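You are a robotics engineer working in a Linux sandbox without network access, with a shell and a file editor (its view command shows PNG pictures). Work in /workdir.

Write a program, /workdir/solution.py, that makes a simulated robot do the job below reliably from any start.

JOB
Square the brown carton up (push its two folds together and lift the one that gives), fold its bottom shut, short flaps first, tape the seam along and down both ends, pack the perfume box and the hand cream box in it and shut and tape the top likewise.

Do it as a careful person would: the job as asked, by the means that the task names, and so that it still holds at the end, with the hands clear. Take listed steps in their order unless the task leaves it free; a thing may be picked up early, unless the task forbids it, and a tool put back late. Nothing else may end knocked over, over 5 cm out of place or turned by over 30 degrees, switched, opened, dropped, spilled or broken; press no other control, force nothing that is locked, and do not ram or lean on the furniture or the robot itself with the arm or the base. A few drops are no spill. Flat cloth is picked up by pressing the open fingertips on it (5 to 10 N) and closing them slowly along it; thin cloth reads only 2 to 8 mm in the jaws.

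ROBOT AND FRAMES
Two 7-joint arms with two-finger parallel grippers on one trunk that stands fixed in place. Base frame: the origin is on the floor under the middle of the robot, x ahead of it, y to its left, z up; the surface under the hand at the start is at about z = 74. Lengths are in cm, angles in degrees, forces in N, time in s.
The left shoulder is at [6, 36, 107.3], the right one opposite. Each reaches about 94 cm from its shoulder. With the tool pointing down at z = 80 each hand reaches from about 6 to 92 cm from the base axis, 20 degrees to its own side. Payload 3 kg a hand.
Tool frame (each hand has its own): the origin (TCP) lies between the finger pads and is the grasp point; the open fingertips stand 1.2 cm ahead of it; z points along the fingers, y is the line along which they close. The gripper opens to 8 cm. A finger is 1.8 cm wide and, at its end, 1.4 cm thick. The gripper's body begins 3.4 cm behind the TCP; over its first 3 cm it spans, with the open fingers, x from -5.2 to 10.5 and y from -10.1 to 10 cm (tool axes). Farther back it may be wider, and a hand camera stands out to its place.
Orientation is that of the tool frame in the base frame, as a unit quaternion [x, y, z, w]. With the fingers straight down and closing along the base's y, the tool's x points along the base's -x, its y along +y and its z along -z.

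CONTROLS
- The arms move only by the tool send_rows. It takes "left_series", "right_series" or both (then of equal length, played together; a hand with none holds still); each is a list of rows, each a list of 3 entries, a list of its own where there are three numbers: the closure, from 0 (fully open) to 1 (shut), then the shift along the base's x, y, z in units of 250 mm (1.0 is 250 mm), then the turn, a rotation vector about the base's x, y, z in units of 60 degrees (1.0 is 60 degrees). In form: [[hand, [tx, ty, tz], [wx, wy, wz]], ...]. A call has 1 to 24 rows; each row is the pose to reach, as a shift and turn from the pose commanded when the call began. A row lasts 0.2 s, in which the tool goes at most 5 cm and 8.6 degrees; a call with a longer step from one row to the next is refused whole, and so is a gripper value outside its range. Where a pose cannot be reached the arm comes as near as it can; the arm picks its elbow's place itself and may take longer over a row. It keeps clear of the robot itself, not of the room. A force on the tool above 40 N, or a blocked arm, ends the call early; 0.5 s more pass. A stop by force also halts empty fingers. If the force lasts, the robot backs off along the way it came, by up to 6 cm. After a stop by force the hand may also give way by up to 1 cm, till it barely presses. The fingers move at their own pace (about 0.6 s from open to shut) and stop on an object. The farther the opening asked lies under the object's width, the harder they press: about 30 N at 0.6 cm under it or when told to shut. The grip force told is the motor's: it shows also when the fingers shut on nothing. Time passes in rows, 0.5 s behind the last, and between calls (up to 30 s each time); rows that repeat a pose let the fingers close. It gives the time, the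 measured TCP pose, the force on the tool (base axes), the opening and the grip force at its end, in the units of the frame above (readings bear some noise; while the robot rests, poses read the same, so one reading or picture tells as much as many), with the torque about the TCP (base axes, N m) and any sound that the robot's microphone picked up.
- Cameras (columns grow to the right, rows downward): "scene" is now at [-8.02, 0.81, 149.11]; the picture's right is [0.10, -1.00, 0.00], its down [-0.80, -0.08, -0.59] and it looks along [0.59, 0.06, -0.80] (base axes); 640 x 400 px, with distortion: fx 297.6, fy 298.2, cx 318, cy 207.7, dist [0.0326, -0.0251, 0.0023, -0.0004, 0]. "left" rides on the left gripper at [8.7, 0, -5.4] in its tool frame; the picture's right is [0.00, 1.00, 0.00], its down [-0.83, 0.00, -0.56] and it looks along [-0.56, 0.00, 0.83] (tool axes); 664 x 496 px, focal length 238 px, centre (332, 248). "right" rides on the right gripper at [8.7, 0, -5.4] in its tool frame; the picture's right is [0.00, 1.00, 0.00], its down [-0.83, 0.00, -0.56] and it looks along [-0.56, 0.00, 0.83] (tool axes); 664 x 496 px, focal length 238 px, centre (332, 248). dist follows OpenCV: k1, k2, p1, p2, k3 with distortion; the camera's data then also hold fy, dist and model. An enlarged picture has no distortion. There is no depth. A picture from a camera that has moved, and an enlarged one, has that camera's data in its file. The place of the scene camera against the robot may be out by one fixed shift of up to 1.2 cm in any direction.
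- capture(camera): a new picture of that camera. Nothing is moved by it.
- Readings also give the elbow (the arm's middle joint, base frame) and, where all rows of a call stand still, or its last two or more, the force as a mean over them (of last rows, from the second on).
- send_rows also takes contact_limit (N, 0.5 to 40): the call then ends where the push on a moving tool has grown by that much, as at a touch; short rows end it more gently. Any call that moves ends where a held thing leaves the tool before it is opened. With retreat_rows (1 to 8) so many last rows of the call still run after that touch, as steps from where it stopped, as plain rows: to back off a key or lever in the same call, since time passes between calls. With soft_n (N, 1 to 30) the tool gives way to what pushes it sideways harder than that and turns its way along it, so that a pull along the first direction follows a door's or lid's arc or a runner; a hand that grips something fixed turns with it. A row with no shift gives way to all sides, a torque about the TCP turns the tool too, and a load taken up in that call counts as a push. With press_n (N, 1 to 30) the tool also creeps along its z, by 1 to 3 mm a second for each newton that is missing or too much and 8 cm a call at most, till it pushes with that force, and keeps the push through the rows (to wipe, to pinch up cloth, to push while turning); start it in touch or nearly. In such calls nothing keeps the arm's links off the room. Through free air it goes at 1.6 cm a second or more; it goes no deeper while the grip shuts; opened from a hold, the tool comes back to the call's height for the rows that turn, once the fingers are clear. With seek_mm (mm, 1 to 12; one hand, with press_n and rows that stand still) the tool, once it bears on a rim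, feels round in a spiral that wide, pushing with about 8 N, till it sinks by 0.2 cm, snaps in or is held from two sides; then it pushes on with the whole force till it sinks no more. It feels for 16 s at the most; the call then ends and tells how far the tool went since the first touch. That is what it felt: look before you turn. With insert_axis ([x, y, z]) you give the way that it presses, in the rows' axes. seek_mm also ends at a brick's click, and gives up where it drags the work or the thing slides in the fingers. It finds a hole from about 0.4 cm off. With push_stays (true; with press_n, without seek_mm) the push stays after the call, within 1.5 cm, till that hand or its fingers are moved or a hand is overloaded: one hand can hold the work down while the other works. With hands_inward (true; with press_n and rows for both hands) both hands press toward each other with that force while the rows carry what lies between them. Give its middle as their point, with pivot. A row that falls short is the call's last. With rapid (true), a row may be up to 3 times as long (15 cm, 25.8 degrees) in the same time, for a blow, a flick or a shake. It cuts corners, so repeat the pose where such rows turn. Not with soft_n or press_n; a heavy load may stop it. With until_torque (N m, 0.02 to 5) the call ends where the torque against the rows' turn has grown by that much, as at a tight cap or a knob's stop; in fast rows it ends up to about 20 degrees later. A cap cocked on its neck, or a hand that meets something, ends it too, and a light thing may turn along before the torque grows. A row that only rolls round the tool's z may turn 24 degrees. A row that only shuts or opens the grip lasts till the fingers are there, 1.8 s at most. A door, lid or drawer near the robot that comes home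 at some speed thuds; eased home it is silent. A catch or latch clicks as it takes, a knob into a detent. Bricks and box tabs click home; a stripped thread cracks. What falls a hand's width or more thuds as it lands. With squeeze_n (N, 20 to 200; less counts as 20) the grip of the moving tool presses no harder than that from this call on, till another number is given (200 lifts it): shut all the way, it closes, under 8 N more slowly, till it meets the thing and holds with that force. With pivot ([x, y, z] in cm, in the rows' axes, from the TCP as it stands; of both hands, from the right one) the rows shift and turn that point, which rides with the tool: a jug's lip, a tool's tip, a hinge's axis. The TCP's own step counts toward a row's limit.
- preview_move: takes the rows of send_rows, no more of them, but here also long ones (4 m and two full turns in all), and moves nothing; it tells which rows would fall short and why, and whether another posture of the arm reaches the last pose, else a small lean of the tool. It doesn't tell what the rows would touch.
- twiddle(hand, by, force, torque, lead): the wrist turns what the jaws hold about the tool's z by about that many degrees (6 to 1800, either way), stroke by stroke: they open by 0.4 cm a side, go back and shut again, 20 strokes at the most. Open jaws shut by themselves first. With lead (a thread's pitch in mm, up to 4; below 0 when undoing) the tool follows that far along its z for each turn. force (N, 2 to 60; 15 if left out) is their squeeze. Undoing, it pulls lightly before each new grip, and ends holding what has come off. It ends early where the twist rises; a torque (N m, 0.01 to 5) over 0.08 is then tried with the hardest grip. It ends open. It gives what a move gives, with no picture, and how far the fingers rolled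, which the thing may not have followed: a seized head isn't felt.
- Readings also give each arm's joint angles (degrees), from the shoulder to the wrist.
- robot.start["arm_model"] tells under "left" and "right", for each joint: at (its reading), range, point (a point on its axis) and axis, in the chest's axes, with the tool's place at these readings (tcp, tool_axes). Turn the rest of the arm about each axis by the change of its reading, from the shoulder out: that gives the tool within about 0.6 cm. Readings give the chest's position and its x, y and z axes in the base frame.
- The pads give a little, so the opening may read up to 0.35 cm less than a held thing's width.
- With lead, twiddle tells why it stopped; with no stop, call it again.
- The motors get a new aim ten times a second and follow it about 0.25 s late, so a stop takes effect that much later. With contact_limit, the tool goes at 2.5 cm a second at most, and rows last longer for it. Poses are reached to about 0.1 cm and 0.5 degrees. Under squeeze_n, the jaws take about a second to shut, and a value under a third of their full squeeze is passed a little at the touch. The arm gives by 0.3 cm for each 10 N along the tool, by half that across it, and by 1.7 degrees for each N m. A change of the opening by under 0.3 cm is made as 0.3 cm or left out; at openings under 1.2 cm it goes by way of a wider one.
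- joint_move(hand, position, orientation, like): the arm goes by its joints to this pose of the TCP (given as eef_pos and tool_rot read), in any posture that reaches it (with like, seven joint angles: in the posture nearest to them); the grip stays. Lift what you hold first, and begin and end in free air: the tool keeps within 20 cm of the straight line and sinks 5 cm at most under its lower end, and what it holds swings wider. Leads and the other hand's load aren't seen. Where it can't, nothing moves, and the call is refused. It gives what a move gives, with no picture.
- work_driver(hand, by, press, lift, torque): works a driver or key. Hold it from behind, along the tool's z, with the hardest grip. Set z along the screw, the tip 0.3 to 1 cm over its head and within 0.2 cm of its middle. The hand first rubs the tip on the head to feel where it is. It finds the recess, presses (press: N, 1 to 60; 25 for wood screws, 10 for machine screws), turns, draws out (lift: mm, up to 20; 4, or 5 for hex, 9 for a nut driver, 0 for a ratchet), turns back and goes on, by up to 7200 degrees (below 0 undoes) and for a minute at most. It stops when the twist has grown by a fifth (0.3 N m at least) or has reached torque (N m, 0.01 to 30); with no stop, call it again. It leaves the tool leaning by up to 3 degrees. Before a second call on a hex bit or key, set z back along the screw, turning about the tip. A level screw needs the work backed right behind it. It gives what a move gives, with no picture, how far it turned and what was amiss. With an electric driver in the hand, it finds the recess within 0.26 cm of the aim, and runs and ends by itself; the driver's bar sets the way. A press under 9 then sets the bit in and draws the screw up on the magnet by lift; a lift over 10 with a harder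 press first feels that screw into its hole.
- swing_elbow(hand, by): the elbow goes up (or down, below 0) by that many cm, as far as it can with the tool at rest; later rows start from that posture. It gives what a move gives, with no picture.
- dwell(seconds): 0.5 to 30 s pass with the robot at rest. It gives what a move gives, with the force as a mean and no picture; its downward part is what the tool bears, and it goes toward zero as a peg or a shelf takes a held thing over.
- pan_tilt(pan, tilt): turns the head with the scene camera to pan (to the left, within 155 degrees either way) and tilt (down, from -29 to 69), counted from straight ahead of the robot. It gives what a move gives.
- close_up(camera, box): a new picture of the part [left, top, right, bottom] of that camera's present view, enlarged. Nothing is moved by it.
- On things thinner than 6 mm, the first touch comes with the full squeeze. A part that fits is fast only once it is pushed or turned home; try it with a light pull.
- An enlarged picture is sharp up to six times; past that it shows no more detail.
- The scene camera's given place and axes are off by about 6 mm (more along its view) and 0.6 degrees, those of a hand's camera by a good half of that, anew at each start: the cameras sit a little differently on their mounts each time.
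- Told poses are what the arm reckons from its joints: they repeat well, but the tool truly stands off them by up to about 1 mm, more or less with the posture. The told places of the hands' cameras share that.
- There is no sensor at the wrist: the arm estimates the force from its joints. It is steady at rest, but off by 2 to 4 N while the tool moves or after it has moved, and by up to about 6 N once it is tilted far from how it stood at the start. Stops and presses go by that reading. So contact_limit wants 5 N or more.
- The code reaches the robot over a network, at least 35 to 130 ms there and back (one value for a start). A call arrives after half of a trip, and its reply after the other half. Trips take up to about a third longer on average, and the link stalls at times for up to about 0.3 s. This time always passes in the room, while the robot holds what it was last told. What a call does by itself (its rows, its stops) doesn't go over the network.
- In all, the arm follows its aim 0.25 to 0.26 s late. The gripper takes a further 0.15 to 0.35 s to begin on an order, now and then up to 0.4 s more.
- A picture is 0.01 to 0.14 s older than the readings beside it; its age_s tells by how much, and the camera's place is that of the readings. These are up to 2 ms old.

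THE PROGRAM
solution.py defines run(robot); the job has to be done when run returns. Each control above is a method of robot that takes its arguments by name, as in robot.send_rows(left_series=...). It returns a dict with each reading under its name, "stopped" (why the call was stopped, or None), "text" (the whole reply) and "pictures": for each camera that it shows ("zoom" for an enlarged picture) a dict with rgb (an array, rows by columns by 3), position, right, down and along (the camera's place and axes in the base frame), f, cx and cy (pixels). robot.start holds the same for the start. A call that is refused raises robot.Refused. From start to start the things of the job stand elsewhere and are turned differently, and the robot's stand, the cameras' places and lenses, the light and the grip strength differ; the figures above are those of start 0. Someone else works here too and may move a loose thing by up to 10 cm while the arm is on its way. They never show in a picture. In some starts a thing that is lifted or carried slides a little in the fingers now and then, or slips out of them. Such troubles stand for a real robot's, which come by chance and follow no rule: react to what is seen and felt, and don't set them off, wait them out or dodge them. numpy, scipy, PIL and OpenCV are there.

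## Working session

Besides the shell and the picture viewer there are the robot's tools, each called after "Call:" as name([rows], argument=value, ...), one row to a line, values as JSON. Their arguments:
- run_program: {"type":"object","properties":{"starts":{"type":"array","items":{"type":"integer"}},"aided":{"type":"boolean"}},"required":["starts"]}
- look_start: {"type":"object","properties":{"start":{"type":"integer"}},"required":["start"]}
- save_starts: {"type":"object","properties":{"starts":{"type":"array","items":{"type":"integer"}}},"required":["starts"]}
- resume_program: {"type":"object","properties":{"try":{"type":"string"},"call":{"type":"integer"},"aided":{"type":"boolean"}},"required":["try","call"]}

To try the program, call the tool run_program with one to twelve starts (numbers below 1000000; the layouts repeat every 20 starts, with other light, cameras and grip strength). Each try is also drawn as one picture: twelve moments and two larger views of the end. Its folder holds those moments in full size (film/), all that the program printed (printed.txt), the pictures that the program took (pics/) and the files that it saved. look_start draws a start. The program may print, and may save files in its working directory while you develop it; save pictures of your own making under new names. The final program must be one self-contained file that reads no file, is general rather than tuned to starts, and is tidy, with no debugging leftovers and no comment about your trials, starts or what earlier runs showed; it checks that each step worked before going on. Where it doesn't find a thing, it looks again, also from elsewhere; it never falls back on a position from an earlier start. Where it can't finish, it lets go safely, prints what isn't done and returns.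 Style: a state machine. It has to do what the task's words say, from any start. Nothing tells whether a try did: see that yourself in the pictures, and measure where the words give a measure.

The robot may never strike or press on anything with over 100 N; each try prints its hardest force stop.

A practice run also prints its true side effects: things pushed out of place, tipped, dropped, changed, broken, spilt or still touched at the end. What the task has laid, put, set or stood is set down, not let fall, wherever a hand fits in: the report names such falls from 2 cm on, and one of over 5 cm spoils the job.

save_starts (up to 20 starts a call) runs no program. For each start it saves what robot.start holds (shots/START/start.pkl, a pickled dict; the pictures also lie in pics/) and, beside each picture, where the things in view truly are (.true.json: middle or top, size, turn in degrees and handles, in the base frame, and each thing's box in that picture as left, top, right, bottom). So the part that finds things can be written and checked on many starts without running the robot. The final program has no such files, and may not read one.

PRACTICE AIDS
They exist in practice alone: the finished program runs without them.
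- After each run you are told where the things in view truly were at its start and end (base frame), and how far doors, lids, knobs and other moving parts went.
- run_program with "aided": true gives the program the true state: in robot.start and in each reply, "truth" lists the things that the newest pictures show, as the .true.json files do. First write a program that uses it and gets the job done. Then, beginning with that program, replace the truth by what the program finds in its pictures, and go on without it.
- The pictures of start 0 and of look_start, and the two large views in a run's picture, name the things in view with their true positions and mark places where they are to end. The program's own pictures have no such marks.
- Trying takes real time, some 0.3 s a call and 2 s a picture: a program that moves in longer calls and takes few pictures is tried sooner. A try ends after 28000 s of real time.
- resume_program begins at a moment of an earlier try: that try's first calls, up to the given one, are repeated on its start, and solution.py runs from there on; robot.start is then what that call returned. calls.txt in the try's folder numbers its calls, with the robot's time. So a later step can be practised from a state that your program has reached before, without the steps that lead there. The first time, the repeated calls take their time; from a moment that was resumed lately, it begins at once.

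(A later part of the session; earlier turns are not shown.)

```bash
cd /workdir && cat dev/src/30_poses.py
```

```text
# ---------------------------------------------------------------- where the hands go

FOLD_YAW = 245.0        # the carton's direction while its short flaps are folded and while it is packed
FOLD_GAP = 1.3          # how far outside the flat carton's folds the fingers come down


def drag_pose(hand, middle, line_yaw, height):
    """Shut fingers on the flat carton, on either side of a middle point, cameras outward."""
    outward = line_yaw + (180 if hand == 'left' else 0)
    p = middle + heading(outward) * 10
    to_shoulder = np.append(SHOULDER[hand][:2] - p[:2], 0)
    R = tool(outward, yaw_of(to_shoulder), float(np.clip(3 * (np.linalg.norm(to_shoulder) - 75), 10, 20)))
    return Pose(np.array([p[0], p[1], TABLE + height]) - R[:, 2] * TIP, R)


def fold_pose(hand, flat, place, lean):
    """The inner edge of the shut fingertips at a place in one of the flat carton's folds."""
    R = tool(flat.yaw - 180, flat.yaw + (180 if hand == 'left' else 0), lean)
    return Pose(place - R @ [PAD * SIDE[hand], 0, TIP], R)


def fold_slide(angle):
    """How far the carton is slid to the right as it opens, so that the hands stay apart."""
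    return np.interp(angle, [40, 42, 46, 72], [0, 0.3, 1, 11])


def fold_place(flat, angle):
    """Where the right fold is when the short walls stand at this angle."""
    arc = heading(angle) * WIDTH
    return flat.at(LENGTH - FLAT_HALF + arc[0] + fold_slide(angle), 0, TABLE + CARD + arc[1])


def opening_pose(hand, flat, angle, bite):
    """A hand on its fold of the opening carton, pushed in by bite."""
    if hand == 'right':
        return fold_pose(hand, flat, fold_place(flat, angle) - bite * flat.along, 6)
    place = flat.at(fold_slide(angle) + bite - FLAT_HALF, 0, TABLE + np.interp(angle, [40, 44], [0.35, 1.1]))
    return fold_pose(hand, flat, place, np.interp(angle, [50, 62, 84], [6, 12, 28]))


class Tumble(namedtuple('Tumble', 'half near far half_height side height roll dip')):
    """A quarter turn of the carton, pinched between both hands; its near face goes up.

    half: half the distance between the pinched walls. near, far, half_height: the carton's outline
    round its middle, seen along the pinch. side, height: where the fingers touch, toward the robot
    and up from the middle. roll, dip: how the hands are turned at first and how far they point down.
    """
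    CLOSURE = 0.625

    def pose(self, hand, start, end, share, gap, lift):
        """start and end are spots whose yaw points from the left hand to the right one."""
        spot = start.toward(end, share)
        axis, near = spot.along, -spot.across
        tip = turn(axis, -90 * share)
        foot = min((tip @ (near * a + Z * b))[2] for a in (self.near, -self.far)
                   for b in (-self.half_height[0], self.half_height[1]))
        outward = spot.yaw + (180 if hand == 'left' else 0)
        R = turn(axis, self.roll) @ tool(outward + 180, outward, 90 - self.dip)
        p = heading(outward) * (self.half + gap) + near * self.side + Z * self.height - R @ [PAD, 0, TIP]
        return Pose(spot.at(z=TABLE - foot + lift) + tip @ p, tip @ R)


STAND_UP = Tumble(HALF_LENGTH + 0.05, OPEN_END, OPEN_END, (HALF_WIDTH, HALF_WIDTH), 1.2, 3.4, 30, 7)
ONTO_END = Tumble(HALF_WIDTH, HALF_LENGTH, HALF_LENGTH, (OPEN_END, SHUT_END), 4.5, 1.5, 30, 10)
ONTO_BOTTOM = Tumble(HALF_WIDTH, OPEN_END, SHUT_END, (HALF_LENGTH, HALF_LENGTH), 4.2, 5.0, 90, 15)


def flap_pose(hinge, outward, angle, radius, gap, R, edges, face=1):
    """Fingertip edges against a flap that leans inward by angle: on its outer face (1) or inner (-1)."""
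    c, s = math.cos(math.radians(angle)), math.sin(math.radians(angle))
    along, normal = Z * c - heading(outward) * s, face * (heading(outward) * c + Z * s)
    edges = np.array(edges) @ R.T
    return Pose(hinge + along * (radius - edges.mean(0) @ along)
                + normal * (CARD / 2 + gap - (edges @ normal).min()), R)


def short_flap_pose(hand, spot, middle, angle, gap=0.0, radius=None):
    """The inner finger of an open hand on a short flap; middle is the height of the walls' middle."""
    outward = spot.yaw + (180 if hand == 'left' else 0)
    hinge = spot.at(SIDE[hand] * (LENGTH + CARD) / 2, 0, middle + SHORT_WALL / 2)
    radius = radius or np.interp(angle, [0, 70, 135], [5.5, 4.5, 3.6])
    edges = [[0, SIDE[hand] * y, TIP] for y in (4.0, 5.4)]
    return flap_pose(hinge, outward, angle, radius, gap, tool(spot.yaw - 90, outward, 15), edges)


def long_flap_pose(hand, spot, middle, angle, gap=0.0, radius=None, face=1):
    """Both fingers of an open hand on a long flap."""
    outward = spot.yaw + 90 * SIDE[hand]
    hinge = spot.at(0, SIDE[hand] * (WIDTH + CARD) / 2, middle + LONG_WALL / 2)
    radius = radius or np.interp(angle, [0, 90], [5.5, 4.4])
    for lean in range(25 if face > 0 else 15, -1, -1):
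        pose = flap_pose(hinge, outward, angle, radius, gap, tool(outward, outward, lean),
                         [[-PAD, 0, TIP], [PAD, 0, TIP]], face)
        if in_reach(hand, pose):
            break
    return pose


def holding_pose(spot, along, z, lean):
    """The open left hand with a finger on each long flap, its lowest edge at z."""
    R = tool(spot.yaw - 25, spot.yaw - 25, lean)
    p = spot.at(along) - R[:, 2] * TIP
    return Pose(np.array([p[0], p[1], z - (R @ [PAD, 0, TIP])[2]]), R)


def sliding_pose(spot, point, camera, lean):
    """Fingertips on a point of a thing; the point and the camera's yaw are given in the thing's frame."""
    R = tool(spot.yaw + camera, spot.yaw + camera, lean)
    return Pose(spot.at(*point[:2], TABLE + point[2] + PAD * abs(R[2, 0])) - R[:, 2] * TIP, R)


def gun_grip_pose(gun):
    return Pose(gun.at(*GUN_GRIP[:2], TABLE + GUN_HEIGHT / 2), tool(gun.yaw + 180))


def gun_raising(gun, slide=0.0):
    """Poses that tip the gun up over its nose, so that the grip never bears it level, and turn the hand about."""
    start, poses = gun_grip_pose(gun.moved(-min(slide, max(0, gun.x - 44)))).p, []
    for share in np.linspace(0, 1, 21):
        rise, run, _ = heading(90 - 80 * share)
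        height = (GUN_NOSE - GUN_GRIP[0] + slide) * rise + GUN_HEIGHT / 2 * run + 0.3 + 3 * share ** 3
        yaw = np.interp(share, [0, 0.7], [wrap(gun.yaw), -90])
        poses.append(Pose(np.append(start[:2], TABLE + height), turn(Z, yaw) @ turn(Y, 80 * share) @ tool(180)))
    return poses


def gun_flipping(gun):
    """Poses that hang a face-down gun from its handle's end, swing it past the vertical and lay it down face up."""
    end = GUN_HANDLE_X[0] + 1.7
    length = GUN_NOSE - end

    def pose(along, height, lean):
        return Pose(gun.at(end + along, -GUN_GRIP[1], TABLE + height), tool(gun.yaw, gun.yaw, lean))
    sinking = [pose((length + 2) * run, length * rise + 3.2 * run, 45 * rise ** 2)
               for run, rise, _ in map(heading, np.linspace(72, 0, 13))]
    return [pose(0, 2.7, 0), pose(9, length + 2.5, -15), pose(9, length + 2.5, 45)] + sinking


def gun_axes(spot, angle):
    """The gun's axes over the seam; angle is that of its nose below the way along the seam."""
    c, s = math.cos(math.radians(angle)), math.sin(math.radians(angle))
    return np.column_stack([c * spot.along - s * Z, -s * spot.along - c * Z, spot.across])


def roller_pose(spot, along, z, angle):
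    """The right hand's pose that puts the gun's roller at this place over the seam."""
    axes = gun_axes(spot, angle)
    return Pose(spot.at(along, 0, z) + axes @ (GUN_GRIP - GUN_ROLLER), axes @ tool(180))


def roller_place(pose):
    return pose.p + pose.R @ tool(180).T @ (GUN_ROLLER - GUN_GRIP)


def box_pose(name, box, floor=TRAY_FLOOR - TABLE):
    """The left hand on a box's sides, camera toward the box's yaw and tilted up to clear the carton's rim."""
    return Pose(box.at(0.6, 0, TABLE + floor + GOODS[name][2] - 0.8), tool(box.yaw, box.yaw + 180, 18))


# ---------------------------------------------------------------- room on the table

def hand_points():
    fingers = [[x, y, z] for x in (-0.9, 0.9) for y in (-1.6, 0, 1.6) for z in (TIP, -1.5)]
    body = [[x, y, z] for x in (-1.9, 1.9) for y in np.linspace(-10.1, 10.1, 7) for z in (-3.4, -7, -11)]
    blocks = [[x, y, z] for x in (-5.3, 7.3, 10.8) for y in (-2, 2) for z in (-4.8, -8.5)]
    wrist = [heading(a) * r + Z * z for a in range(0, 360, 45) for r, z in ((4.4, -11), (4.6, -16), (5.6, -21))]
    return np.array(fingers + body + blocks + wrist, float)


HAND_POINTS = hand_points()
Obstacle = namedtuple('Obstacle', 'spot half radius height')


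def points_of(poses):
    return np.vstack([HAND_POINTS @ R.T + p for p, R in poses])


def gripping_points(name, box):
    """What the open hand takes up round a box."""
    pose = box_pose(name, box)
    return np.vstack([points_of([pose]), block((-PAD, PAD), (-5.2, 5.2), [TIP]) @ pose.R.T + pose.p])


def forearm_points(hand, pose):
    """The underside of the forearm, which runs level from the wrist when the arm is stretched."""
    wrist = pose.p - WRIST * pose.R[:, 2]
    forearm = Spot(*wrist[:2], yaw_of(SHOULDER[hand] - wrist))
    return np.array([forearm.at(along, across, wrist[2] - depth)
                     for along, depth in ((9, 7), (16, 6), (24, 4)) for across in (-5, 0, 5)])


def outline(spot, half_along, half_across):
    steps = np.linspace(-1, 1, 13)
    rim = [(a, b) for a in steps for b in (-1, 1)] + [(a, b) for a in (-1, 1) for b in steps]
    return np.array([spot.at(a * half_along, b * half_across) for a, b in rim])


def furnish(leaflet, goods, gun):
    """The obstacles on the table, by name. The tray lies under the middle of the goods."""
    first, second = goods.values()
    tray = Spot((first.x + second.x) / 2, (first.y + second.y) / 2, yaw_of(first.at() - second.at()))
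    things = {name: [Obstacle(goods[name], np.array(size[:2]) / 2, 0, TRAY_FLOOR - TABLE + size[2])]
              for name, size in GOODS.items()}
    things['tray'] = [Obstacle(tray, np.array(TRAY_SIZE[:2]) / 2, 0, TRAY_SIZE[2] + 1.5)]
    things['leaflet'] = [Obstacle(leaflet.moved(8), (8, 21), 0, 26)] if leaflet else []
    things['gun'] = [Obstacle(gun.moved(*GUN_ROLL[:2]), (0, 0), GUN_ROLL_RADIUS, GUN_HEIGHT),
                     Obstacle(gun.moved(10.5, -3, -29), (4, 0), 2.2, GUN_HEIGHT),
                     Obstacle(gun.moved(-8.9, GUN_GRIP[1]), (6.4, 0), 1.2, 4.2)]
    return things


class Room(namedtuple('Room', 'edge things')):
    """The table's near edge and what stands on it; tells where there is room to work."""

    def round_carton(self, carton, stage, *without):
        """The room with the carton standing in it, and without the named things."""
        bounds = [(solid.min(0), solid.max(0)) for solid in carton_model(*stage)]
        parts = [Obstacle(carton.moved(*(low + high)[:2] / 2), (high - low)[:2] / 2, 0, high[2]) for low, high in bounds]
        return Room(self.edge, {**self.things, **dict.fromkeys(without, []), 'carton': parts})

    def clearance(self, points):
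        """The least distance of these points (..., n, 3) from anything on the table."""
        least = np.inf
        for spot, half, radius, height in itertools.chain(*self.things.values()):
            local = (points - spot.at()) @ np.column_stack([spot.along, spot.across])
            beside = np.linalg.norm(np.maximum(np.abs(local) - half, 0), axis=-1) - radius
            above = points[..., 2] - TABLE - height
            distance = np.where(np.maximum(beside, above) < 0, np.maximum(beside, above),
                                np.hypot(np.maximum(beside, 0), np.maximum(above, 0)))
            least = np.minimum(least, distance.min(-1))
        return least

    def roomiest(self, points, wish, xs, ys, enough=2.5, pull=0.05):
        """The place for points (given round the origin) that has room and lies near the wished one."""
        grid = np.array([[x, y, 0] for x in xs for y in ys], float)
        room = np.minimum(self.clearance(grid[:, None] + points), enough)
        return grid[np.argmax(room - pull * np.linalg.norm(grid[:, :2] - wish[:2], axis=1)), :2]

    def station(self):
        """Where the carton stands while it is closed, turned over and packed."""
        x = max(55.5, self.edge + 11)
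        line = Spot(0, 0, FOLD_YAW)
        poses = [STAND_UP.pose(hand, line, line, 1, gap, 0) for hand in HANDS for gap in (0, 2.5)]
        poses += [short_flap_pose(hand, line, TABLE + SHUT_END, 160) for hand in HANDS]
        poses += [ONTO_BOTTOM.pose(hand, Spot(0, 0, 273), Spot(0, 0, 285), share, gap, 0)
                  for hand in HANDS for share in (0, 1) for gap in (0, 2.5)]
        points = np.vstack([points_of(poses)] + [outline(Spot(0, 0, yaw), HALF_LENGTH + 1, HALF_WIDTH + 1)
                                                 for yaw in (195, 220, 245)])
        return Spot(*self.roomiest(points, (x, -13), [x], np.arange(-15, -8.9)), FOLD_YAW)

    def squaring_points(self, flat):
        tube = flat.moved(fold_slide(90) + 1 - WIDTH / 2)
        poses = [opening_pose(hand, flat, *way) for hand in HANDS for way in ((2, -FOLD_GAP), (84, 0))]
        poses += [STAND_UP.pose(hand, tube, tube, 0, gap, 0) for hand in HANDS for gap in (0, 3)]
        return np.vstack([points_of(poses), outline(flat, FLAT_HALF, OPEN_END)])

    def squaring_spot(self, station):
        """Where the flat carton should lie so that the hands can open it and pick it up."""
        xs, ys = np.arange(max(self.edge + 9, 43), max(self.edge + 14, 65)), np.arange(-25, -3.9)
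        spots = [Spot(*self.roomiest(self.squaring_points(Spot(0, 0, yaw)), station, xs, ys), yaw)
                 for yaw in (250, 260, 270, 280)]
        return max(spots, key=lambda spot: min(self.clearance(self.squaring_points(spot)), 2.5)
                   - 0.05 * spot.distance(station) - 0.02 * abs(spot.yaw - 268))

    def drag_path(self, start, goal):
        """Spots through which the flat carton can be slid and turned to its goal."""
        count = max(2, math.ceil(abs(goal.yaw - start.yaw) / 10))
        path = [start]
        for share in np.arange(count) / count:
            wish = start.toward(goal, share)
            if share == 0 and abs(goal.yaw - start.yaw) < 15:
                continue
            xs = [x for x in np.arange(-8, 8.1) + path[-1].x if self.edge + 9 < x] or [self.edge + 10]
            points = outline(Spot(0, 0, wish.yaw), FLAT_HALF, OPEN_END)
            path.append(Spot(*self.roomiest(points, wish, xs, np.arange(-8, 8.1) + path[-1].y, 2.0), wish.yaw))
        return path + [goal]

    def route(self, model, start, goal):
        """Spots through which a thing can be slid round the others, found by a wave that spreads from the goal."""
        points, steps = np.vstack([solid[::5] for solid in model]), np.array([3, 3, 15])
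        cells = np.stack(np.meshgrid(*(np.arange(-n, n + 1) for n in (15, 21, 16)), indexing='ij'), -1)
        goal = goal.facing(start.yaw, 360)
        spots = cells * steps + goal
        turned = np.array([points @ turn(Z, yaw).T for yaw in spots[0, 0, :, 2]])
        room = self.clearance(turned + (spots * [1, 1, 0] + Z * TABLE)[..., None, :])
        room = np.minimum(room, spots[..., 0] - self.edge - 8)
        toll = 1 + 0.1 * np.linalg.norm(cells, axis=-1) + 3 * np.maximum(3 - room, 0) ** 2
        cost = np.where(cells.any(-1), np.inf, 0)
        for _ in range(50):
            cost = np.minimum(cost, toll + minimum_filter(cost, 3))
        route, cell = [start], np.rint((np.array(start) - goal) / steps)
        while cell.any():
            around = np.abs(cells - cell).max(-1) <= 1
            if not np.isfinite(cost[around]).any():
                raise Trouble('there is no way back across the table')
            cell = cells[around][cost[around].argmin()]
            route.append(Spot(*(cell * steps + goal)))
        return route if len(route) > 1 else [start, goal]

    def stroke(self, route, point):
        """The hand that can follow a point of a thing farthest along its route, and its poses.

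        Where the point is out of reach, the fingers press a little nearer to the robot.
        """
        def follow(hand, swivel, lean, nearer):
            poses, gaps, camera = [], [], Leg.MIDDLE_YAW[hand] + swivel - route[0].yaw
            for spot in route:
                pose = sliding_pose(spot, point - heading(-route[0].yaw) * nearer, camera, lean)
                gap = self.clearance(np.vstack([points_of([pose]), forearm_points(hand, pose)]))
                if (abs(swivel + spot.yaw - route[0].yaw) > 120 or not in_reach(hand, pose)
                        or pose.p[1] * SIDE[hand] > 14 or gap < 0.5):
                    break
                poses.append(pose)
                gaps.append(min(gap, 3))
            return len(poses) + (np.mean(gaps or 0) - abs(lean) / 15 - abs(swivel) / 300 - 2 * nearer) / 5, hand, poses
        ways = itertools.product(HANDS, range(-120, 121, 15), (0, 12, -12, 20, -20), (0, 2.2))
        _, hand, poses = max((follow(*way) for way in ways), key=lambda stroke: stroke[0])
        if len(poses) < 2:
            raise Trouble('neither hand has room there')
        return hand, poses
```

Call:
run_program(starts=[103,118,100,102,104,107], aided=true)

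```text
start 103: the program ran to its end; ended at 989 s after 406 calls; force stops 0; side effects: none; picture: runs/093_start103/film.png
truly, at the start (base frame, cm): brown carton middle [45.5, -8.5, 74.2], turned -90.0 degrees; perfume box middle [49.5, 28.8, 76.4], turned -154.0 degrees; brown carton inside top [41.2, -8.5, 81.8], turned -90.0 degrees; hand cream box middle [55.3, 18.2, 76.2], turned -149.0 degrees; brown carton back top flap middle [54.1, -23.5, 75.1], turned to 0.0 degrees (shut 90.0, open 0.0); wooden tray middle [52.4, 23.5, 74.6], turned -61.0 degrees; brown carton back wall middle [45.5, -23.5, 75.1], turned to 178.0 degrees (shut 90.0, open 0.0); brown carton front top flap middle [54.1, -8.5, 74.2], turned to 0.0 degrees (shut 90.0, open 0.0); brown carton left top flap middle [53.7, -5.0, 74.8], turned to 0.0 degrees (shut 90.0, open 0.0); carton leaflet middle [85.5, -16.0, 87.3], turned -90.0 degrees; brown carton back bottom flap middle [36.8, -23.5, 75.1], turned to 0.0 degrees (shut 90.0, open 0.0); brown carton left wall middle [45.5, -5.0, 74.8], turned to 2.0 degrees (shut 90.0, open 0.0); red tape gun middle [47.6, -46.9, 76.9], turned 0.0 degrees; brown carton front bottom flap middle [36.8, -8.5, 74.2], turned to 0.0 degrees (shut 90.0, open 0.0); brown carton left bottom flap middle [37.2, -5.0, 74.8], turned to 0.0 degrees (shut 90.0, open 0.0)
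truly, at the end (base frame, cm): brown carton middle [52.2, -6.2, 79.0], turned 26.0 degrees; red tape gun middle [47.8, -47.1, 76.9], turned -1.0 degrees; wooden tray middle [52.4, 23.5, 74.6], turned -61.0 degrees; brown carton left top flap middle [48.7, -16.5, 83.1], turned to 94.2 degrees (shut 90.0, open 0.0); brown carton back top flap middle [56.7, -16.8, 83.8], turned to 90.4 degrees (shut 90.0, open 0.0); brown carton left wall middle [45.2, -18.0, 79.0], turned to 92.2 degrees (shut 90.0, open 0.0); brown carton back wall middle [58.3, -20.3, 79.0], turned to 87.8 degrees (shut 90.0, open 0.0); brown carton front top flap middle [53.9, -9.6, 83.8], turned to 90.4 degrees (shut 90.0, open 0.0)
truly, parts that move: brown carton back top flap turns from 90 (shut) to 0 (open) degrees: 0 at the start, -95.2 to 90.4 on the way, 90.4 at the end; brown carton back wall turns from 90 (shut) to 0 (open) degrees: 178 at the start, 45 to 178 on the way, 87.8 at the end; brown carton front top flap turns from 90 (shut) to 0 (open) degrees: 0 at the start, -94 to 90.4 on the way, 90.4 at the end; brown carton left top flap turns from 90 (shut) to 0 (open) degrees: 0 at the start, 0 to 157.1 on the way, 94.2 at the end; brown carton back bottom flap turns from 90 (shut) to 0 (open) degrees: 0 at the start, 0 to 90.4 on the way, 90 at the end; brown carton left wall turns from 90 (shut) to 0 (open) degrees: 2 at the start, 2 to 135 on the way, 92.2 at the end; brown carton front bottom flap turns from 90 (shut) to 0 (open) degrees: 0 at the start, 0 to 90.4 on the way, 90 at the end; brown carton left bottom flap turns from 90 (shut) to 0 (open) degrees: 0 at the start, 0 to 154.8 on the way, 89.9 at the end
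the tape on the bottom has gaps
the tape on the bottom has gaps
Not done: tape its bottom

start 118: the program ran to its end; ended at 486 s after 242 calls; force stops 1, the hardest at 47 N; side effects: none; picture: runs/093_start118/film.png
truly, at the start (base frame, cm): brown carton middle [44.1, -16.8, 74.2], turned -107.0 degrees; perfume box middle [52.4, 25.9, 76.4], turned -126.0 degrees; brown carton inside top [40.0, -15.6, 81.8], turned -107.0 degrees; hand cream box middle [62.4, 19.3, 76.2], turned -121.0 degrees; brown carton back top flap middle [47.9, -33.7, 75.1], turned to 0.0 degrees (shut 90.0, open 0.0); wooden tray middle [57.4, 22.6, 74.6], turned -34.0 degrees; carton leaflet middle [85.5, -28.8, 87.3], turned -88.0 degrees; brown carton front top flap middle [52.3, -19.4, 74.2], turned to 0.0 degrees (shut 90.0, open 0.0); brown carton left top flap middle [53.0, -15.9, 74.8], turned to 0.0 degrees (shut 90.0, open 0.0); brown carton back wall middle [39.6, -31.1, 75.1], turned to 178.0 degrees (shut 90.0, open 0.0); brown carton left wall middle [45.1, -13.4, 74.8], turned to 2.0 degrees (shut 90.0, open 0.0); red tape gun middle [45.5, -54.6, 76.9], turned -17.0 degrees; brown carton back bottom flap middle [31.4, -28.6, 75.1], turned to 0.0 degrees (shut 90.0, open 0.0); brown carton front bottom flap middle [35.8, -14.2, 74.2], turned to 0.0 degrees (shut 90.0, open 0.0); brown carton left bottom flap middle [37.2, -11.0, 74.8], turned to 0.0 degrees (shut 90.0, open 0.0)
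truly, at the end (base frame, cm): brown carton middle [29.4, -17.4, 86.4], turned -154.0 degrees; perfume box middle [52.4, 25.9, 76.4], turned -126.0 degrees; brown carton inside top [32.8, -24.3, 90.6], turned -154.0 degrees; hand cream box middle [62.4, 19.3, 76.2], turned -121.0 degrees; brown carton back bottom flap middle [34.3, -27.9, 91.2], turned to 90.5 degrees (shut 90.0, open 0.0); brown carton back wall middle [36.0, -31.3, 86.4], turned to 90.8 degrees (shut 90.0, open 0.0); brown carton left bottom flap middle [39.3, -21.1, 90.6], turned to 93.4 degrees (shut 90.0, open 0.0); brown carton right bottom flap middle [26.1, -27.7, 90.5], turned to 94.3 degrees (shut 90.0, open 0.0); brown carton front bottom flap middle [31.1, -20.9, 91.2], turned to 90.5 degrees (shut 90.0, open 0.0); brown carton left wall middle [42.7, -19.4, 86.4], turned to 89.2 degrees (shut 90.0, open 0.0); red tape gun middle [47.0, -55.0, 76.9], turned -16.0 degrees; brown carton right wall middle [22.7, -29.3, 86.4], turned to 89.2 degrees (shut 90.0, open 0.0); brown carton back top flap middle [36.0, -31.2, 77.8], turned to 1.4 degrees (shut 90.0, open 0.0); wooden tray middle [57.4, 22.6, 74.6], turned -34.0 degrees; brown carton left top flap middle [42.7, -19.5, 78.2], turned to 0.4 degrees (shut 90.0, open 0.0); brown carton right top flap middle [22.7, -29.2, 78.2], turned to 1.4 degrees (shut 90.0, open 0.0)
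truly, parts that move: brown carton back top flap turns from 90 (shut) to 0 (open) degrees: 0 at the start, 0 to 1.9 on the way, 1.4 at the end; brown carton front top flap turns from 90 (shut) to 0 (open) degrees: 0 at the start, -1 to 1.2 on the way, -0.6 at the end; brown carton left top flap turns from 90 (shut) to 0 (open) degrees: 0 at the start, 0 to 0.4 on the way, 0.4 at the end; brown carton back wall turns from 90 (shut) to 0 (open) degrees: 178 at the start, 46.4 to 178 on the way, 90.8 at the end; brown carton left wall turns from 90 (shut) to 0 (open) degrees: 2 at the start, 2 to 133.6 on the way, 89.2 at the end; brown carton back bottom flap turns from 90 (shut) to 0 (open) degrees: 0 at the start, 0 to 90.6 on the way, 90.5 at the end; brown carton front bottom flap turns from 90 (shut) to 0 (open) degrees: 0 at the start, -0.1 to 90.6 on the way, 90.5 at the end; brown carton left bottom flap turns from 90 (shut) to 0 (open) degrees: 0 at the start, 0 to 156.2 on the way, 93.4 at the end
tape: stopped in row 9 (right hand): the force on the tool passed its limit at 47 N (the readings are from after the stop); the commanded pose is now the measured one
the tape on the bottom has gaps
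set_carton: the right hand did not reach its pose
the tape on the bottom has gaps
set_carton: the right hand did not reach its pose
the tape on the bottom has gaps
set_carton: the right hand did not reach its pose
the tape on the bottom has gaps
set_carton: the right hand did not reach its pose
the tape on the bottom has gaps
set_carton: the right hand did not reach its pose
the tape on the bottom has gaps
set_carton: the right hand did not reach its pose
the tape on the bottom has gaps
Not done: tape its bottom, pack the perfume box, pack the hand cream box, shut its top, tape its top

start 100: the program ran to its end; ended at 728 s after 306 calls; force stops 0; side effects: none; picture: runs/093_start100/film.png
truly, at the start (base frame, cm): perfume box middle [50.8, 27.9, 76.4], turned -173.0 degrees; brown carton inside top [42.2, -17.1, 81.8], turned -63.0 degrees; hand cream box middle [52.7, 16.1, 76.2], turned -169.0 degrees; wooden tray middle [51.7, 22.0, 74.6], turned -81.0 degrees; brown carton back wall middle [52.7, -28.6, 75.1], turned to 178.0 degrees (shut 90.0, open 0.0); brown carton back bottom flap middle [45.0, -32.5, 75.1], turned to 0.0 degrees (shut 90.0, open 0.0); brown carton back top flap middle [60.4, -24.7, 75.1], turned to 0.0 degrees (shut 90.0, open 0.0); brown carton front bottom flap middle [38.3, -19.1, 74.2], turned to 0.0 degrees (shut 90.0, open 0.0); brown carton left wall middle [44.4, -12.0, 74.8], turned to 2.0 degrees (shut 90.0, open 0.0); brown carton left bottom flap middle [37.0, -15.7, 74.8], turned to 0.0 degrees (shut 90.0, open 0.0); brown carton front top flap middle [53.7, -11.3, 74.2], turned to 0.0 degrees (shut 90.0, open 0.0); brown carton left top flap middle [51.8, -8.3, 74.8], turned to 0.0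 degrees (shut 90.0, open 0.0); red tape gun middle [52.4, -55.4, 76.9], turned 18.0 degrees
truly, at the end (base frame, cm): brown carton middle [51.8, -6.4, 79.0], turned 25.0 degrees; red tape gun middle [52.4, -55.4, 76.9], turned 18.0 degrees; wooden tray middle [51.7, 22.0, 74.6], turned -81.0 degrees; brown carton left top flap middle [48.4, -16.6, 83.1], turned to 95.4 degrees (shut 90.0, open 0.0); brown carton back top flap middle [56.6, -16.9, 83.8], turned to 90.5 degrees (shut 90.0, open 0.0); brown carton left wall middle [44.9, -18.2, 79.0], turned to 90.3 degrees (shut 90.0, open 0.0); brown carton back wall middle [58.3, -20.4, 79.0], turned to 89.7 degrees (shut 90.0, open 0.0); brown carton front top flap middle [53.4, -9.9, 83.8], turned to 90.5 degrees (shut 90.0, open 0.0)
truly, parts that move: brown carton back wall turns from 90 (shut) to 0 (open) degrees: 178 at the start, 46.9 to 178 on the way, 89.7 at the end; brown carton back bottom flap turns from 90 (shut) to 0 (open) degrees: 0 at the start, 0 to 90.5 on the way, 90 at the end; brown carton back top flap turns from 90 (shut) to 0 (open) degrees: 0 at the start, -94.8 to 90.6 on the way, 90.5 at the end; brown carton front bottom flap turns from 90 (shut) to 0 (open) degrees: 0 at the start, 0 to 90.6 on the way, 90 at the end; brown carton left wall turns from 90 (shut) to 0 (open) degrees: 2 at the start, 2 to 133.1 on the way, 90.3 at the end; brown carton left bottom flap turns from 90 (shut) to 0 (open) degrees: 0 at the start, 0 to 155.8 on the way, 90.5 at the end; brown carton front top flap turns from 90 (shut) to 0 (open) degrees: 0 at the start, -93.1 to 90.6 on the way, 90.5 at the end; brown carton left top flap turns from 90 (shut) to 0 (open) degrees: 0 at the start, 0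 to 159 on the way, 95.4 at the end
The carton is packed and taped.

start 102: the program ran to its end; ended at 714 s after 306 calls; force stops 0; side effects: none; picture: runs/093_start102/film.png
truly, at the start (base frame, cm): brown carton middle [63.2, -15.5, 74.2], turned -79.0 degrees; perfume box middle [76.9, 11.3, 76.4], turned 52.0 degrees; brown carton inside top [59.0, -16.3, 81.8], turned -79.0 degrees; hand cream box middle [67.2, 18.3, 76.2], turned 56.0 degrees; wooden tray middle [72.1, 14.8, 74.6], turned 144.0 degrees; brown carton back bottom flap middle [57.6, -31.8, 75.1], turned to 0.0 degrees (shut 90.0, open 0.0); brown carton back wall middle [66.1, -30.2, 75.1], turned to 178.0 degrees (shut 90.0, open 0.0); brown carton back top flap middle [74.6, -28.5, 75.1], turned to 0.0 degrees (shut 90.0, open 0.0); brown carton front bottom flap middle [54.7, -17.1, 74.2], turned to 0.0 degrees (shut 90.0, open 0.0); brown carton left top flap middle [70.6, -10.4, 74.8], turned to 0.0 degrees (shut 90.0, open 0.0); brown carton left wall middle [62.5, -12.0, 74.8], turned to 2.0 degrees (shut 90.0, open 0.0); brown carton left bottom flap middle [54.4, -13.6, 74.8], turned to 0.0 degrees (shut 90.0, open 0.0); red tape gun middle [61.9, -55.1, 76.9], turned 17.0 degrees; brown carton front top flap middle [71.6, -13.8, 74.2], turned to 0.0 degrees (shut 90.0, open 0.0)
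truly, at the end (base frame, cm): brown carton middle [52.0, -8.3, 79.0], turned 25.0 degrees; brown carton left top flap middle [48.7, -18.3, 83.2], turned to 93.0 degrees (shut 90.0, open 0.0); brown carton back top flap middle [57.1, -18.7, 83.8], turned to 90.5 degrees (shut 90.0, open 0.0); brown carton left wall middle [45.2, -19.9, 79.0], turned to 89.3 degrees (shut 90.0, open 0.0); red tape gun middle [62.8, -54.5, 76.9], turned 17.0 degrees; brown carton back wall middle [58.7, -22.1, 79.0], turned to 90.7 degrees (shut 90.0, open 0.0); brown carton front top flap middle [53.6, -11.7, 83.8], turned to 90.5 degrees (shut 90.0, open 0.0); brown carton right top flap middle [62.1, -12.1, 83.2], turned to 93.8 degrees (shut 90.0, open 0.0)
truly, parts that move: brown carton back bottom flap turns from 90 (shut) to 0 (open) degrees: 0 at the start, 0 to 90.6 on the way, 90.1 at the end; brown carton back wall turns from 90 (shut) to 0 (open) degrees: 178 at the start, 45.4 to 178 on the way, 90.7 at the end; brown carton back top flap turns from 90 (shut) to 0 (open) degrees: 0 at the start, -94.7 to 90.5 on the way, 90.5 at the end; brown carton front bottom flap turns from 90 (shut) to 0 (open) degrees: 0 at the start, 0 to 90.6 on the way, 90.1 at the end; brown carton left top flap turns from 90 (shut) to 0 (open) degrees: 0 at the start, 0 to 155.3 on the way, 93 at the end; brown carton left wall turns from 90 (shut) to 0 (open) degrees: 2 at the start, 2 to 134.6 on the way, 89.3 at the end; brown carton left bottom flap turns from 90 (shut) to 0 (open) degrees: 0 at the start, 0 to 155.2 on the way, 90.2 at the end; brown carton front top flap turns from 90 (shut) to 0 (open) degrees: 0 at the start, -94.3 to 90.5 on the way, 90.5 at the end
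The carton is packed and taped.

start 104: the program ran to its end; ended at 553 s after 240 calls; force stops 0; side effects: none; picture: runs/093_start104/film.png
truly, at the start (base frame, cm): brown carton middle [58.4, -10.5, 74.2], turned 43.0 degrees; perfume box middle [55.7, 18.7, 76.4], turned -45.0 degrees; brown carton inside top [61.3, -13.6, 81.8], turned 43.0 degrees; hand cream box middle [63.8, 27.5, 76.2], turned -40.0 degrees; brown carton left bottom flap middle [61.4, -18.9, 74.8], turned to 0.0 degrees (shut 90.0, open 0.0); brown carton left wall middle [55.8, -12.9, 74.8], turned to 2.0 degrees (shut 90.0, open 0.0); brown carton front bottom flap middle [64.3, -16.8, 74.2], turned to 0.0 degrees (shut 90.0, open 0.0); wooden tray middle [59.8, 23.1, 74.6], turned 47.0 degrees; brown carton left top flap middle [50.2, -6.8, 74.8], turned to 0.0 degrees (shut 90.0, open 0.0); brown carton front top flap middle [52.5, -4.2, 74.2], turned to 0.0 degrees (shut 90.0, open 0.0); red tape gun middle [60.7, -45.3, 76.9], turned -4.0 degrees; brown carton back top flap middle [63.5, 6.0, 75.1], turned to 0.0 degrees (shut 90.0, open 0.0); brown carton back bottom flap middle [75.3, -6.7, 75.1], turned to 0.0 degrees (shut 90.0, open 0.0); brown carton back wall middle [69.4, -0.3, 75.1], turned to 178.0 degrees (shut 90.0, open 0.0)
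truly, at the end (base frame, cm): brown carton middle [48.4, -10.3, 79.0], turned 65.0 degrees; perfume box middle [55.7, 18.7, 76.4], turned -45.0 degrees; brown carton inside top [55.3, -13.6, 74.8], turned 65.0 degrees; hand cream box middle [63.8, 27.5, 76.2], turned -40.0 degrees; brown carton left top flap middle [50.6, -23.6, 87.2], turned to 0.1 degrees (shut 90.0, open 0.0); brown carton left wall middle [50.6, -23.6, 79.0], turned to 89.4 degrees (shut 90.0, open 0.0); red tape gun middle [61.1, -45.5, 76.9], turned -5.0 degrees; wooden tray middle [59.8, 23.1, 74.6], turned 47.0 degrees; brown carton right top flap middle [60.1, -3.4, 87.2], turned to -0.0 degrees (shut 90.0, open 0.0); brown carton back top flap middle [65.2, -18.1, 86.0], turned to -55.5 degrees (shut 90.0, open 0.0); brown carton front top flap middle [45.6, -9.0, 86.0], turned to -55.0 degrees (shut 90.0, open 0.0); brown carton left bottom flap middle [52.2, -20.2, 74.7], turned to 91.8 degrees (shut 90.0, open 0.0); brown carton back wall middle [62.4, -16.7, 79.0], turned to 90.6 degrees (shut 90.0, open 0.0)
truly, parts that move: brown carton left bottom flap turns from 90 (shut) to 0 (open) degrees: 0 at the start, 0 to 155.5 on the way, 91.8 at the end; brown carton left wall turns from 90 (shut) to 0 (open) degrees: 2 at the start, 2 to 133.9 on the way, 89.4 at the end; brown carton front bottom flap turns from 90 (shut) to 0 (open) degrees: 0 at the start, 0 to 90.5 on the way, 90.4 at the end; brown carton left top flap turns from 90 (shut) to 0 (open) degrees: 0 at the start, 0 to 0.1 on the way, 0.1 at the end; brown carton front top flap turns from 90 (shut) to 0 (open) degrees: 0 at the start, -94.9 to 11.3 on the way, -55 at the end; brown carton back top flap turns from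 90 (shut) to 0 (open) degrees: 0 at the start, -95.9 to 11.4 on the way, -55.5 at the end; brown carton back bottom flap turns from 90 (shut) to 0 (open) degrees: 0 at the start, 0 to 90.6 on the way, 90.4 at the end; brown carton back wall turns from 90 (shut) to 0 (open) degrees: 178 at the start, 46.1 to 178 on the way, 90.6 at the end
Not done: pack the perfume box, pack the hand cream box, shut its top, tape its top

start 107: the program ran to its end; ended at 720 s after 303 calls; force stops 0; side effects: none; picture: runs/093_start107/film.png
truly, at the start (base frame, cm): brown carton middle [63.8, 1.6, 74.2], turned -88.0 degrees; perfume box middle [56.4, 26.4, 76.4], turned -55.0 degrees; brown carton inside top [59.6, 1.4, 81.8], turned -88.0 degrees; hand cream box middle [65.9, 33.7, 76.2], turned -50.0 degrees; brown carton back bottom flap middle [55.8, -13.7, 75.1], turned to 0.0 degrees (shut 90.0, open 0.0); brown carton front bottom flap middle [55.2, 1.2, 74.2], turned to 0.0 degrees (shut 90.0, open 0.0); brown carton left bottom flap middle [55.4, 4.8, 74.8], turned to 0.0 degrees (shut 90.0, open 0.0); brown carton back wall middle [64.4, -13.4, 75.1], turned to 178.0 degrees (shut 90.0, open 0.0); wooden tray middle [61.2, 30.0, 74.6], turned 38.0 degrees; brown carton left wall middle [63.7, 5.1, 74.8], turned to 2.0 degrees (shut 90.0, open 0.0); brown carton back top flap middle [73.1, -13.0, 75.1], turned to 0.0 degrees (shut 90.0, open 0.0); brown carton front top flap middle [72.4, 2.0, 74.2], turned to 0.0 degrees (shut 90.0, open 0.0); brown carton left top flap middle [71.9, 5.5, 74.8], turned to 0.0 degrees (shut 90.0, open 0.0)
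truly, at the end (base frame, cm): brown carton middle [52.1, -5.1, 79.0], turned 25.0 degrees; red tape gun middle [62.7, -41.9, 76.9], turned 0.0 degrees; brown carton left top flap middle [48.5, -15.5, 83.2], turned to 93.9 degrees (shut 90.0, open 0.0); wooden tray middle [61.2, 30.0, 74.6], turned 38.0 degrees; brown carton back top flap middle [56.5, -15.8, 83.8], turned to 90.4 degrees (shut 90.0, open 0.0); brown carton left wall middle [45.0, -17.0, 79.0], turned to 92.3 degrees (shut 90.0, open 0.0); brown carton back wall middle [58.1, -19.3, 79.0], turned to 87.7 degrees (shut 90.0, open 0.0); brown carton front top flap middle [53.7, -8.6, 83.8], turned to 90.4 degrees (shut 90.0, open 0.0)
truly, parts that move: brown carton back bottom flap turns from 90 (shut) to 0 (open) degrees: 0 at the start, 0 to 90.4 on the way, 90 at the end; brown carton front bottom flap turns from 90 (shut) to 0 (open) degrees: 0 at the start, 0 to 90.5 on the way, 90 at the end; brown carton left bottom flap turns from 90 (shut) to 0 (open) degrees: 0 at the start, 0 to 155.2 on the way, 90.2 at the end; brown carton back wall turns from 90 (shut) to 0 (open) degrees: 178 at the start, 45 to 178 on the way, 87.7 at the end; brown carton left wall turns from 90 (shut) to 0 (open) degrees: 2 at the start, 2 to 135 on the way, 92.3 at the end; brown carton back top flap turns from 90 (shut) to 0 (open) degrees: 0 at the start, -95.3 to 90.4 on the way, 90.4 at the end; brown carton front top flap turns from 90 (shut) to 0 (open) degrees: 0 at the start, -93.9 to 90.4 on the way, 90.4 at the end; brown carton left top flap turns from 90 (shut) to 0 (open) degrees: 0 at the start, 0 to 156.6 on the way, 93.9 at the end
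The carton is packed and taped.
```

```bash
cd /workdir && cat dev/lg.sh; grep -n "STATE\|TROUBLE\|MARGIN\|share\|heard" runs/093_start104/log.txt | cut -c1-220 | tail -50
```

```text
#!/bin/bash
# lg.sh RUN START [grep -E pattern] ; default: everything but roller lines
f=/workdir/runs/$1_start$2/log.txt
if [ -n "$3" ]; then grep -E "$3" $f | cut -c1-${4:-220}; else grep -v "^    roll" $f | cut -c1-220; fi
1:STATE #0 t=0 survey elbows 0 0
7:STATE #21 t=6 place_flat elbows 34 -35
10:STATE #30 t=34 place_flat elbows 32 -32
13:STATE #40 t=51 place_flat elbows 30 -31
16:STATE #49 t=63 place_flat elbows 28 -30
17:STATE #49 t=63 square elbows 0 0
19:STATE #64 t=116 inspect elbows 35 -44
22:STATE #70 t=124 check_walls elbows 35 -41
24:STATE #70 t=124 stand_up elbows 0 0
28:STATE #82 t=150 fold_short_flaps elbows 36 -44
29:STATE #87 t=172 inspect elbows 32 -34
31:STATE #91 t=177 check_short_flaps elbows 32 -33
33:STATE #91 t=177 fold_long_flaps elbows 0 0
34:STATE #99 t=200 inspect elbows 38 -37
36:STATE #103 t=208 take_gun elbows 42 -35
39:STATE #111 t=230 tape elbows 31 -50
58:   #142 send_rows ['heard: snap'] None
61:STATE #144 t=324 return_gun elbows 31 -45
64:STATE #152 t=347 inspect elbows 32 -49
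66:STATE #156 t=354 check_tape elbows 31 -36
67:    share 1.00 (0.0s)
68:    share 1.00 (0.0s)
69:    share 1.00 (0.0s)
70:STATE #161 t=369 turn_onto_end elbows 31 -32
71:STATE #167 t=386 inspect elbows 34 -42
74:STATE #173 t=394 turn_onto_bottom elbows 35 -41
75:STATE #179 t=410 inspect elbows 31 -38
78:STATE #185 t=417 open_top elbows 34 -38
79:STATE #193 t=441 inspect elbows 32 -35
81:STATE #197 t=450 open_top elbows 34 -35
82:STATE #205 t=472 inspect elbows 30 -37
84:STATE #209 t=480 open_top elbows 31 -36
85:STATE #217 t=504 inspect elbows 30 -37
87:STATE #221 t=512 open_top elbows 31 -36
88:STATE #229 t=537 inspect elbows 30 -37
90:STATE #233 t=544 open_top elbows 31 -36
91:STATE #233 t=544 give_up elbows 0 0
92:STATE #240 t=552 report elbows 31 -32
```

```bash
cd /workdir && awk '/STATE.*take_gun/{c++} c==1' runs/093_start103/log.txt | cut -c1-200 | head -70; grep -n "share" runs/093_start103/log.txt | cut -c1-80
```

```text
STATE #84 t=166 take_gun elbows 42 -35
    gun 0 [47.9 -47.1 0.0] TRUE [47.6, -46.9, 76.9] yaw 0.0 tilt 0 h [[38.2, -48.7, 76.9]] (6.7s)
    from_hands gun [47.7 -47.1 0.2] guess [47.9 -47.1 0.0] err(al 0.15 ac -0.19 yaw 0.2) (0.1s)
STATE #92 t=188 tape elbows 31 -47
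    roll [-13.9 -6.3 90.0] lag -0.02 dz 0.02 F[-0.6 0.4 -6.1] w2.21 g27 slide 0.00 0 (0.0s)
    touch False right z 93.59 w2.21 (0.0s)
    roll [-13.6 -8.1 90.0] lag 0.03 dz 0.01 F[-0.8 0.7 -5.2] w2.21 g27 slide 0.00 0 (0.0s)
    roll [-11.0 -8.1 86.0] lag -0.68 dz 0.12 F[5.4 3.6 -6.3] w2.24 g27 slide 0.00 0 (0.0s)
    roll [-9.1 -1.8 86.0] lag -0.79 dz 0.05 F[4.3 3.9 -6.7] w2.43 g27 slide 0.00 1 (0.0s)
    roll [-10.1 2.8 98.0] lag 0.07 dz 0.01 F[-0.1 -0.1 -5.5] w2.21 g27 slide 0.00 1 (0.0s)
    touch True right z 111.03 w2.21 (0.0s)
    roll [-5.0 1.1 98.0] lag -0.16 dz 0.13 F[1.5 0.5 2.0] w2.21 g26 slide 0.23 1 (0.0s)
    roll [9.0 0.9 130.0] lag -0.25 dz 0.05 F[1.3 1.1 0.1] w2.18 g27 slide 0.23 1 (0.0s)
    roll [14.1 -1.7 158.0] lag 0.14 dz -0.07 F[0.7 0.5 -5.0] w2.21 g27 slide 0.23 0 (0.0s)
    roll [13.1 -1.7 158.0] lag 0.41 dz -0.03 F[-4.9 -1.5 -2.7] w2.21 g28 slide 0.23 0 (0.0s)
    roll [12.7 -5.5 158.0] lag 0.52 dz -0.02 F[-7.7 -3.9 -2.3] w2.21 g27 slide 0.23 0 (0.0s)
    roll [12.4 -5.5 146.0] lag 0.51 dz -0.04 F[-3.9 -1.7 -7.8] w2.27 g26 slide 0.23 0 (0.0s)
    roll [12.2 -5.5 139.0] lag 0.49 dz -0.10 F[-4.6 -1.9 -6.1] w2.27 g27 slide 0.23 0 (0.0s)
   #119 send_rows ['heard: snap'] None
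    roll [12.2 -5.5 134.0] lag 0.57 dz -0.07 F[-5.3 -1.9 -5.4] w2.27 g27 slide 0.23 0 (0.0s)
    roll [15.1 -5.5 125.0] lag 0.11 dz -0.08 F[-0.7 0.2 -6.1] w2.27 g27 slide 0.23 0 (0.0s)
STATE #121 t=275 return_gun elbows 31 -43
    touch True right z 76.86 w2.21 (0.0s)
    from_hands gun [48.0 -47.2 -0.8] guess [47.7 -47.2 -0.5] err(al 0.17 ac -0.13 yaw 0.2) (0.1s)
STATE #129 t=297 inspect elbows 34 -47
    carton ('bottom up', 92, 90) [56.5 -12.6 199.8] planned [56.4 -12.6 200.0] err(al -0.63 ac 0.03 yaw -7.3) Kbf=90 Kw=88 fbf=90 lbf=93 rbf=94 rw=92 (0.2s)
STATE #133 t=302 check_tape elbows 31 -33
    share 1.00 (0.0s)
    share 0.12 (0.0s)
    share 1.00 (0.0s)
57:    share 1.00 (0.0s)
58:    share 0.12 (0.0s)
59:    share 1.00 (0.0s)
87:    share 1.00 (0.0s)
88:    share 0.12 (0.0s)
89:    share 1.00 (0.0s)
117:    share 1.00 (0.0s)
118:    share 0.52 (0.0s)
119:    share 1.00 (0.0s)
136:    share 0.18 (0.0s)
144:    share 0.20 (0.0s)
188:    share 1.00 (0.0s)
189:    share 1.00 (0.0s)
190:    share 1.00 (0.0s)
```

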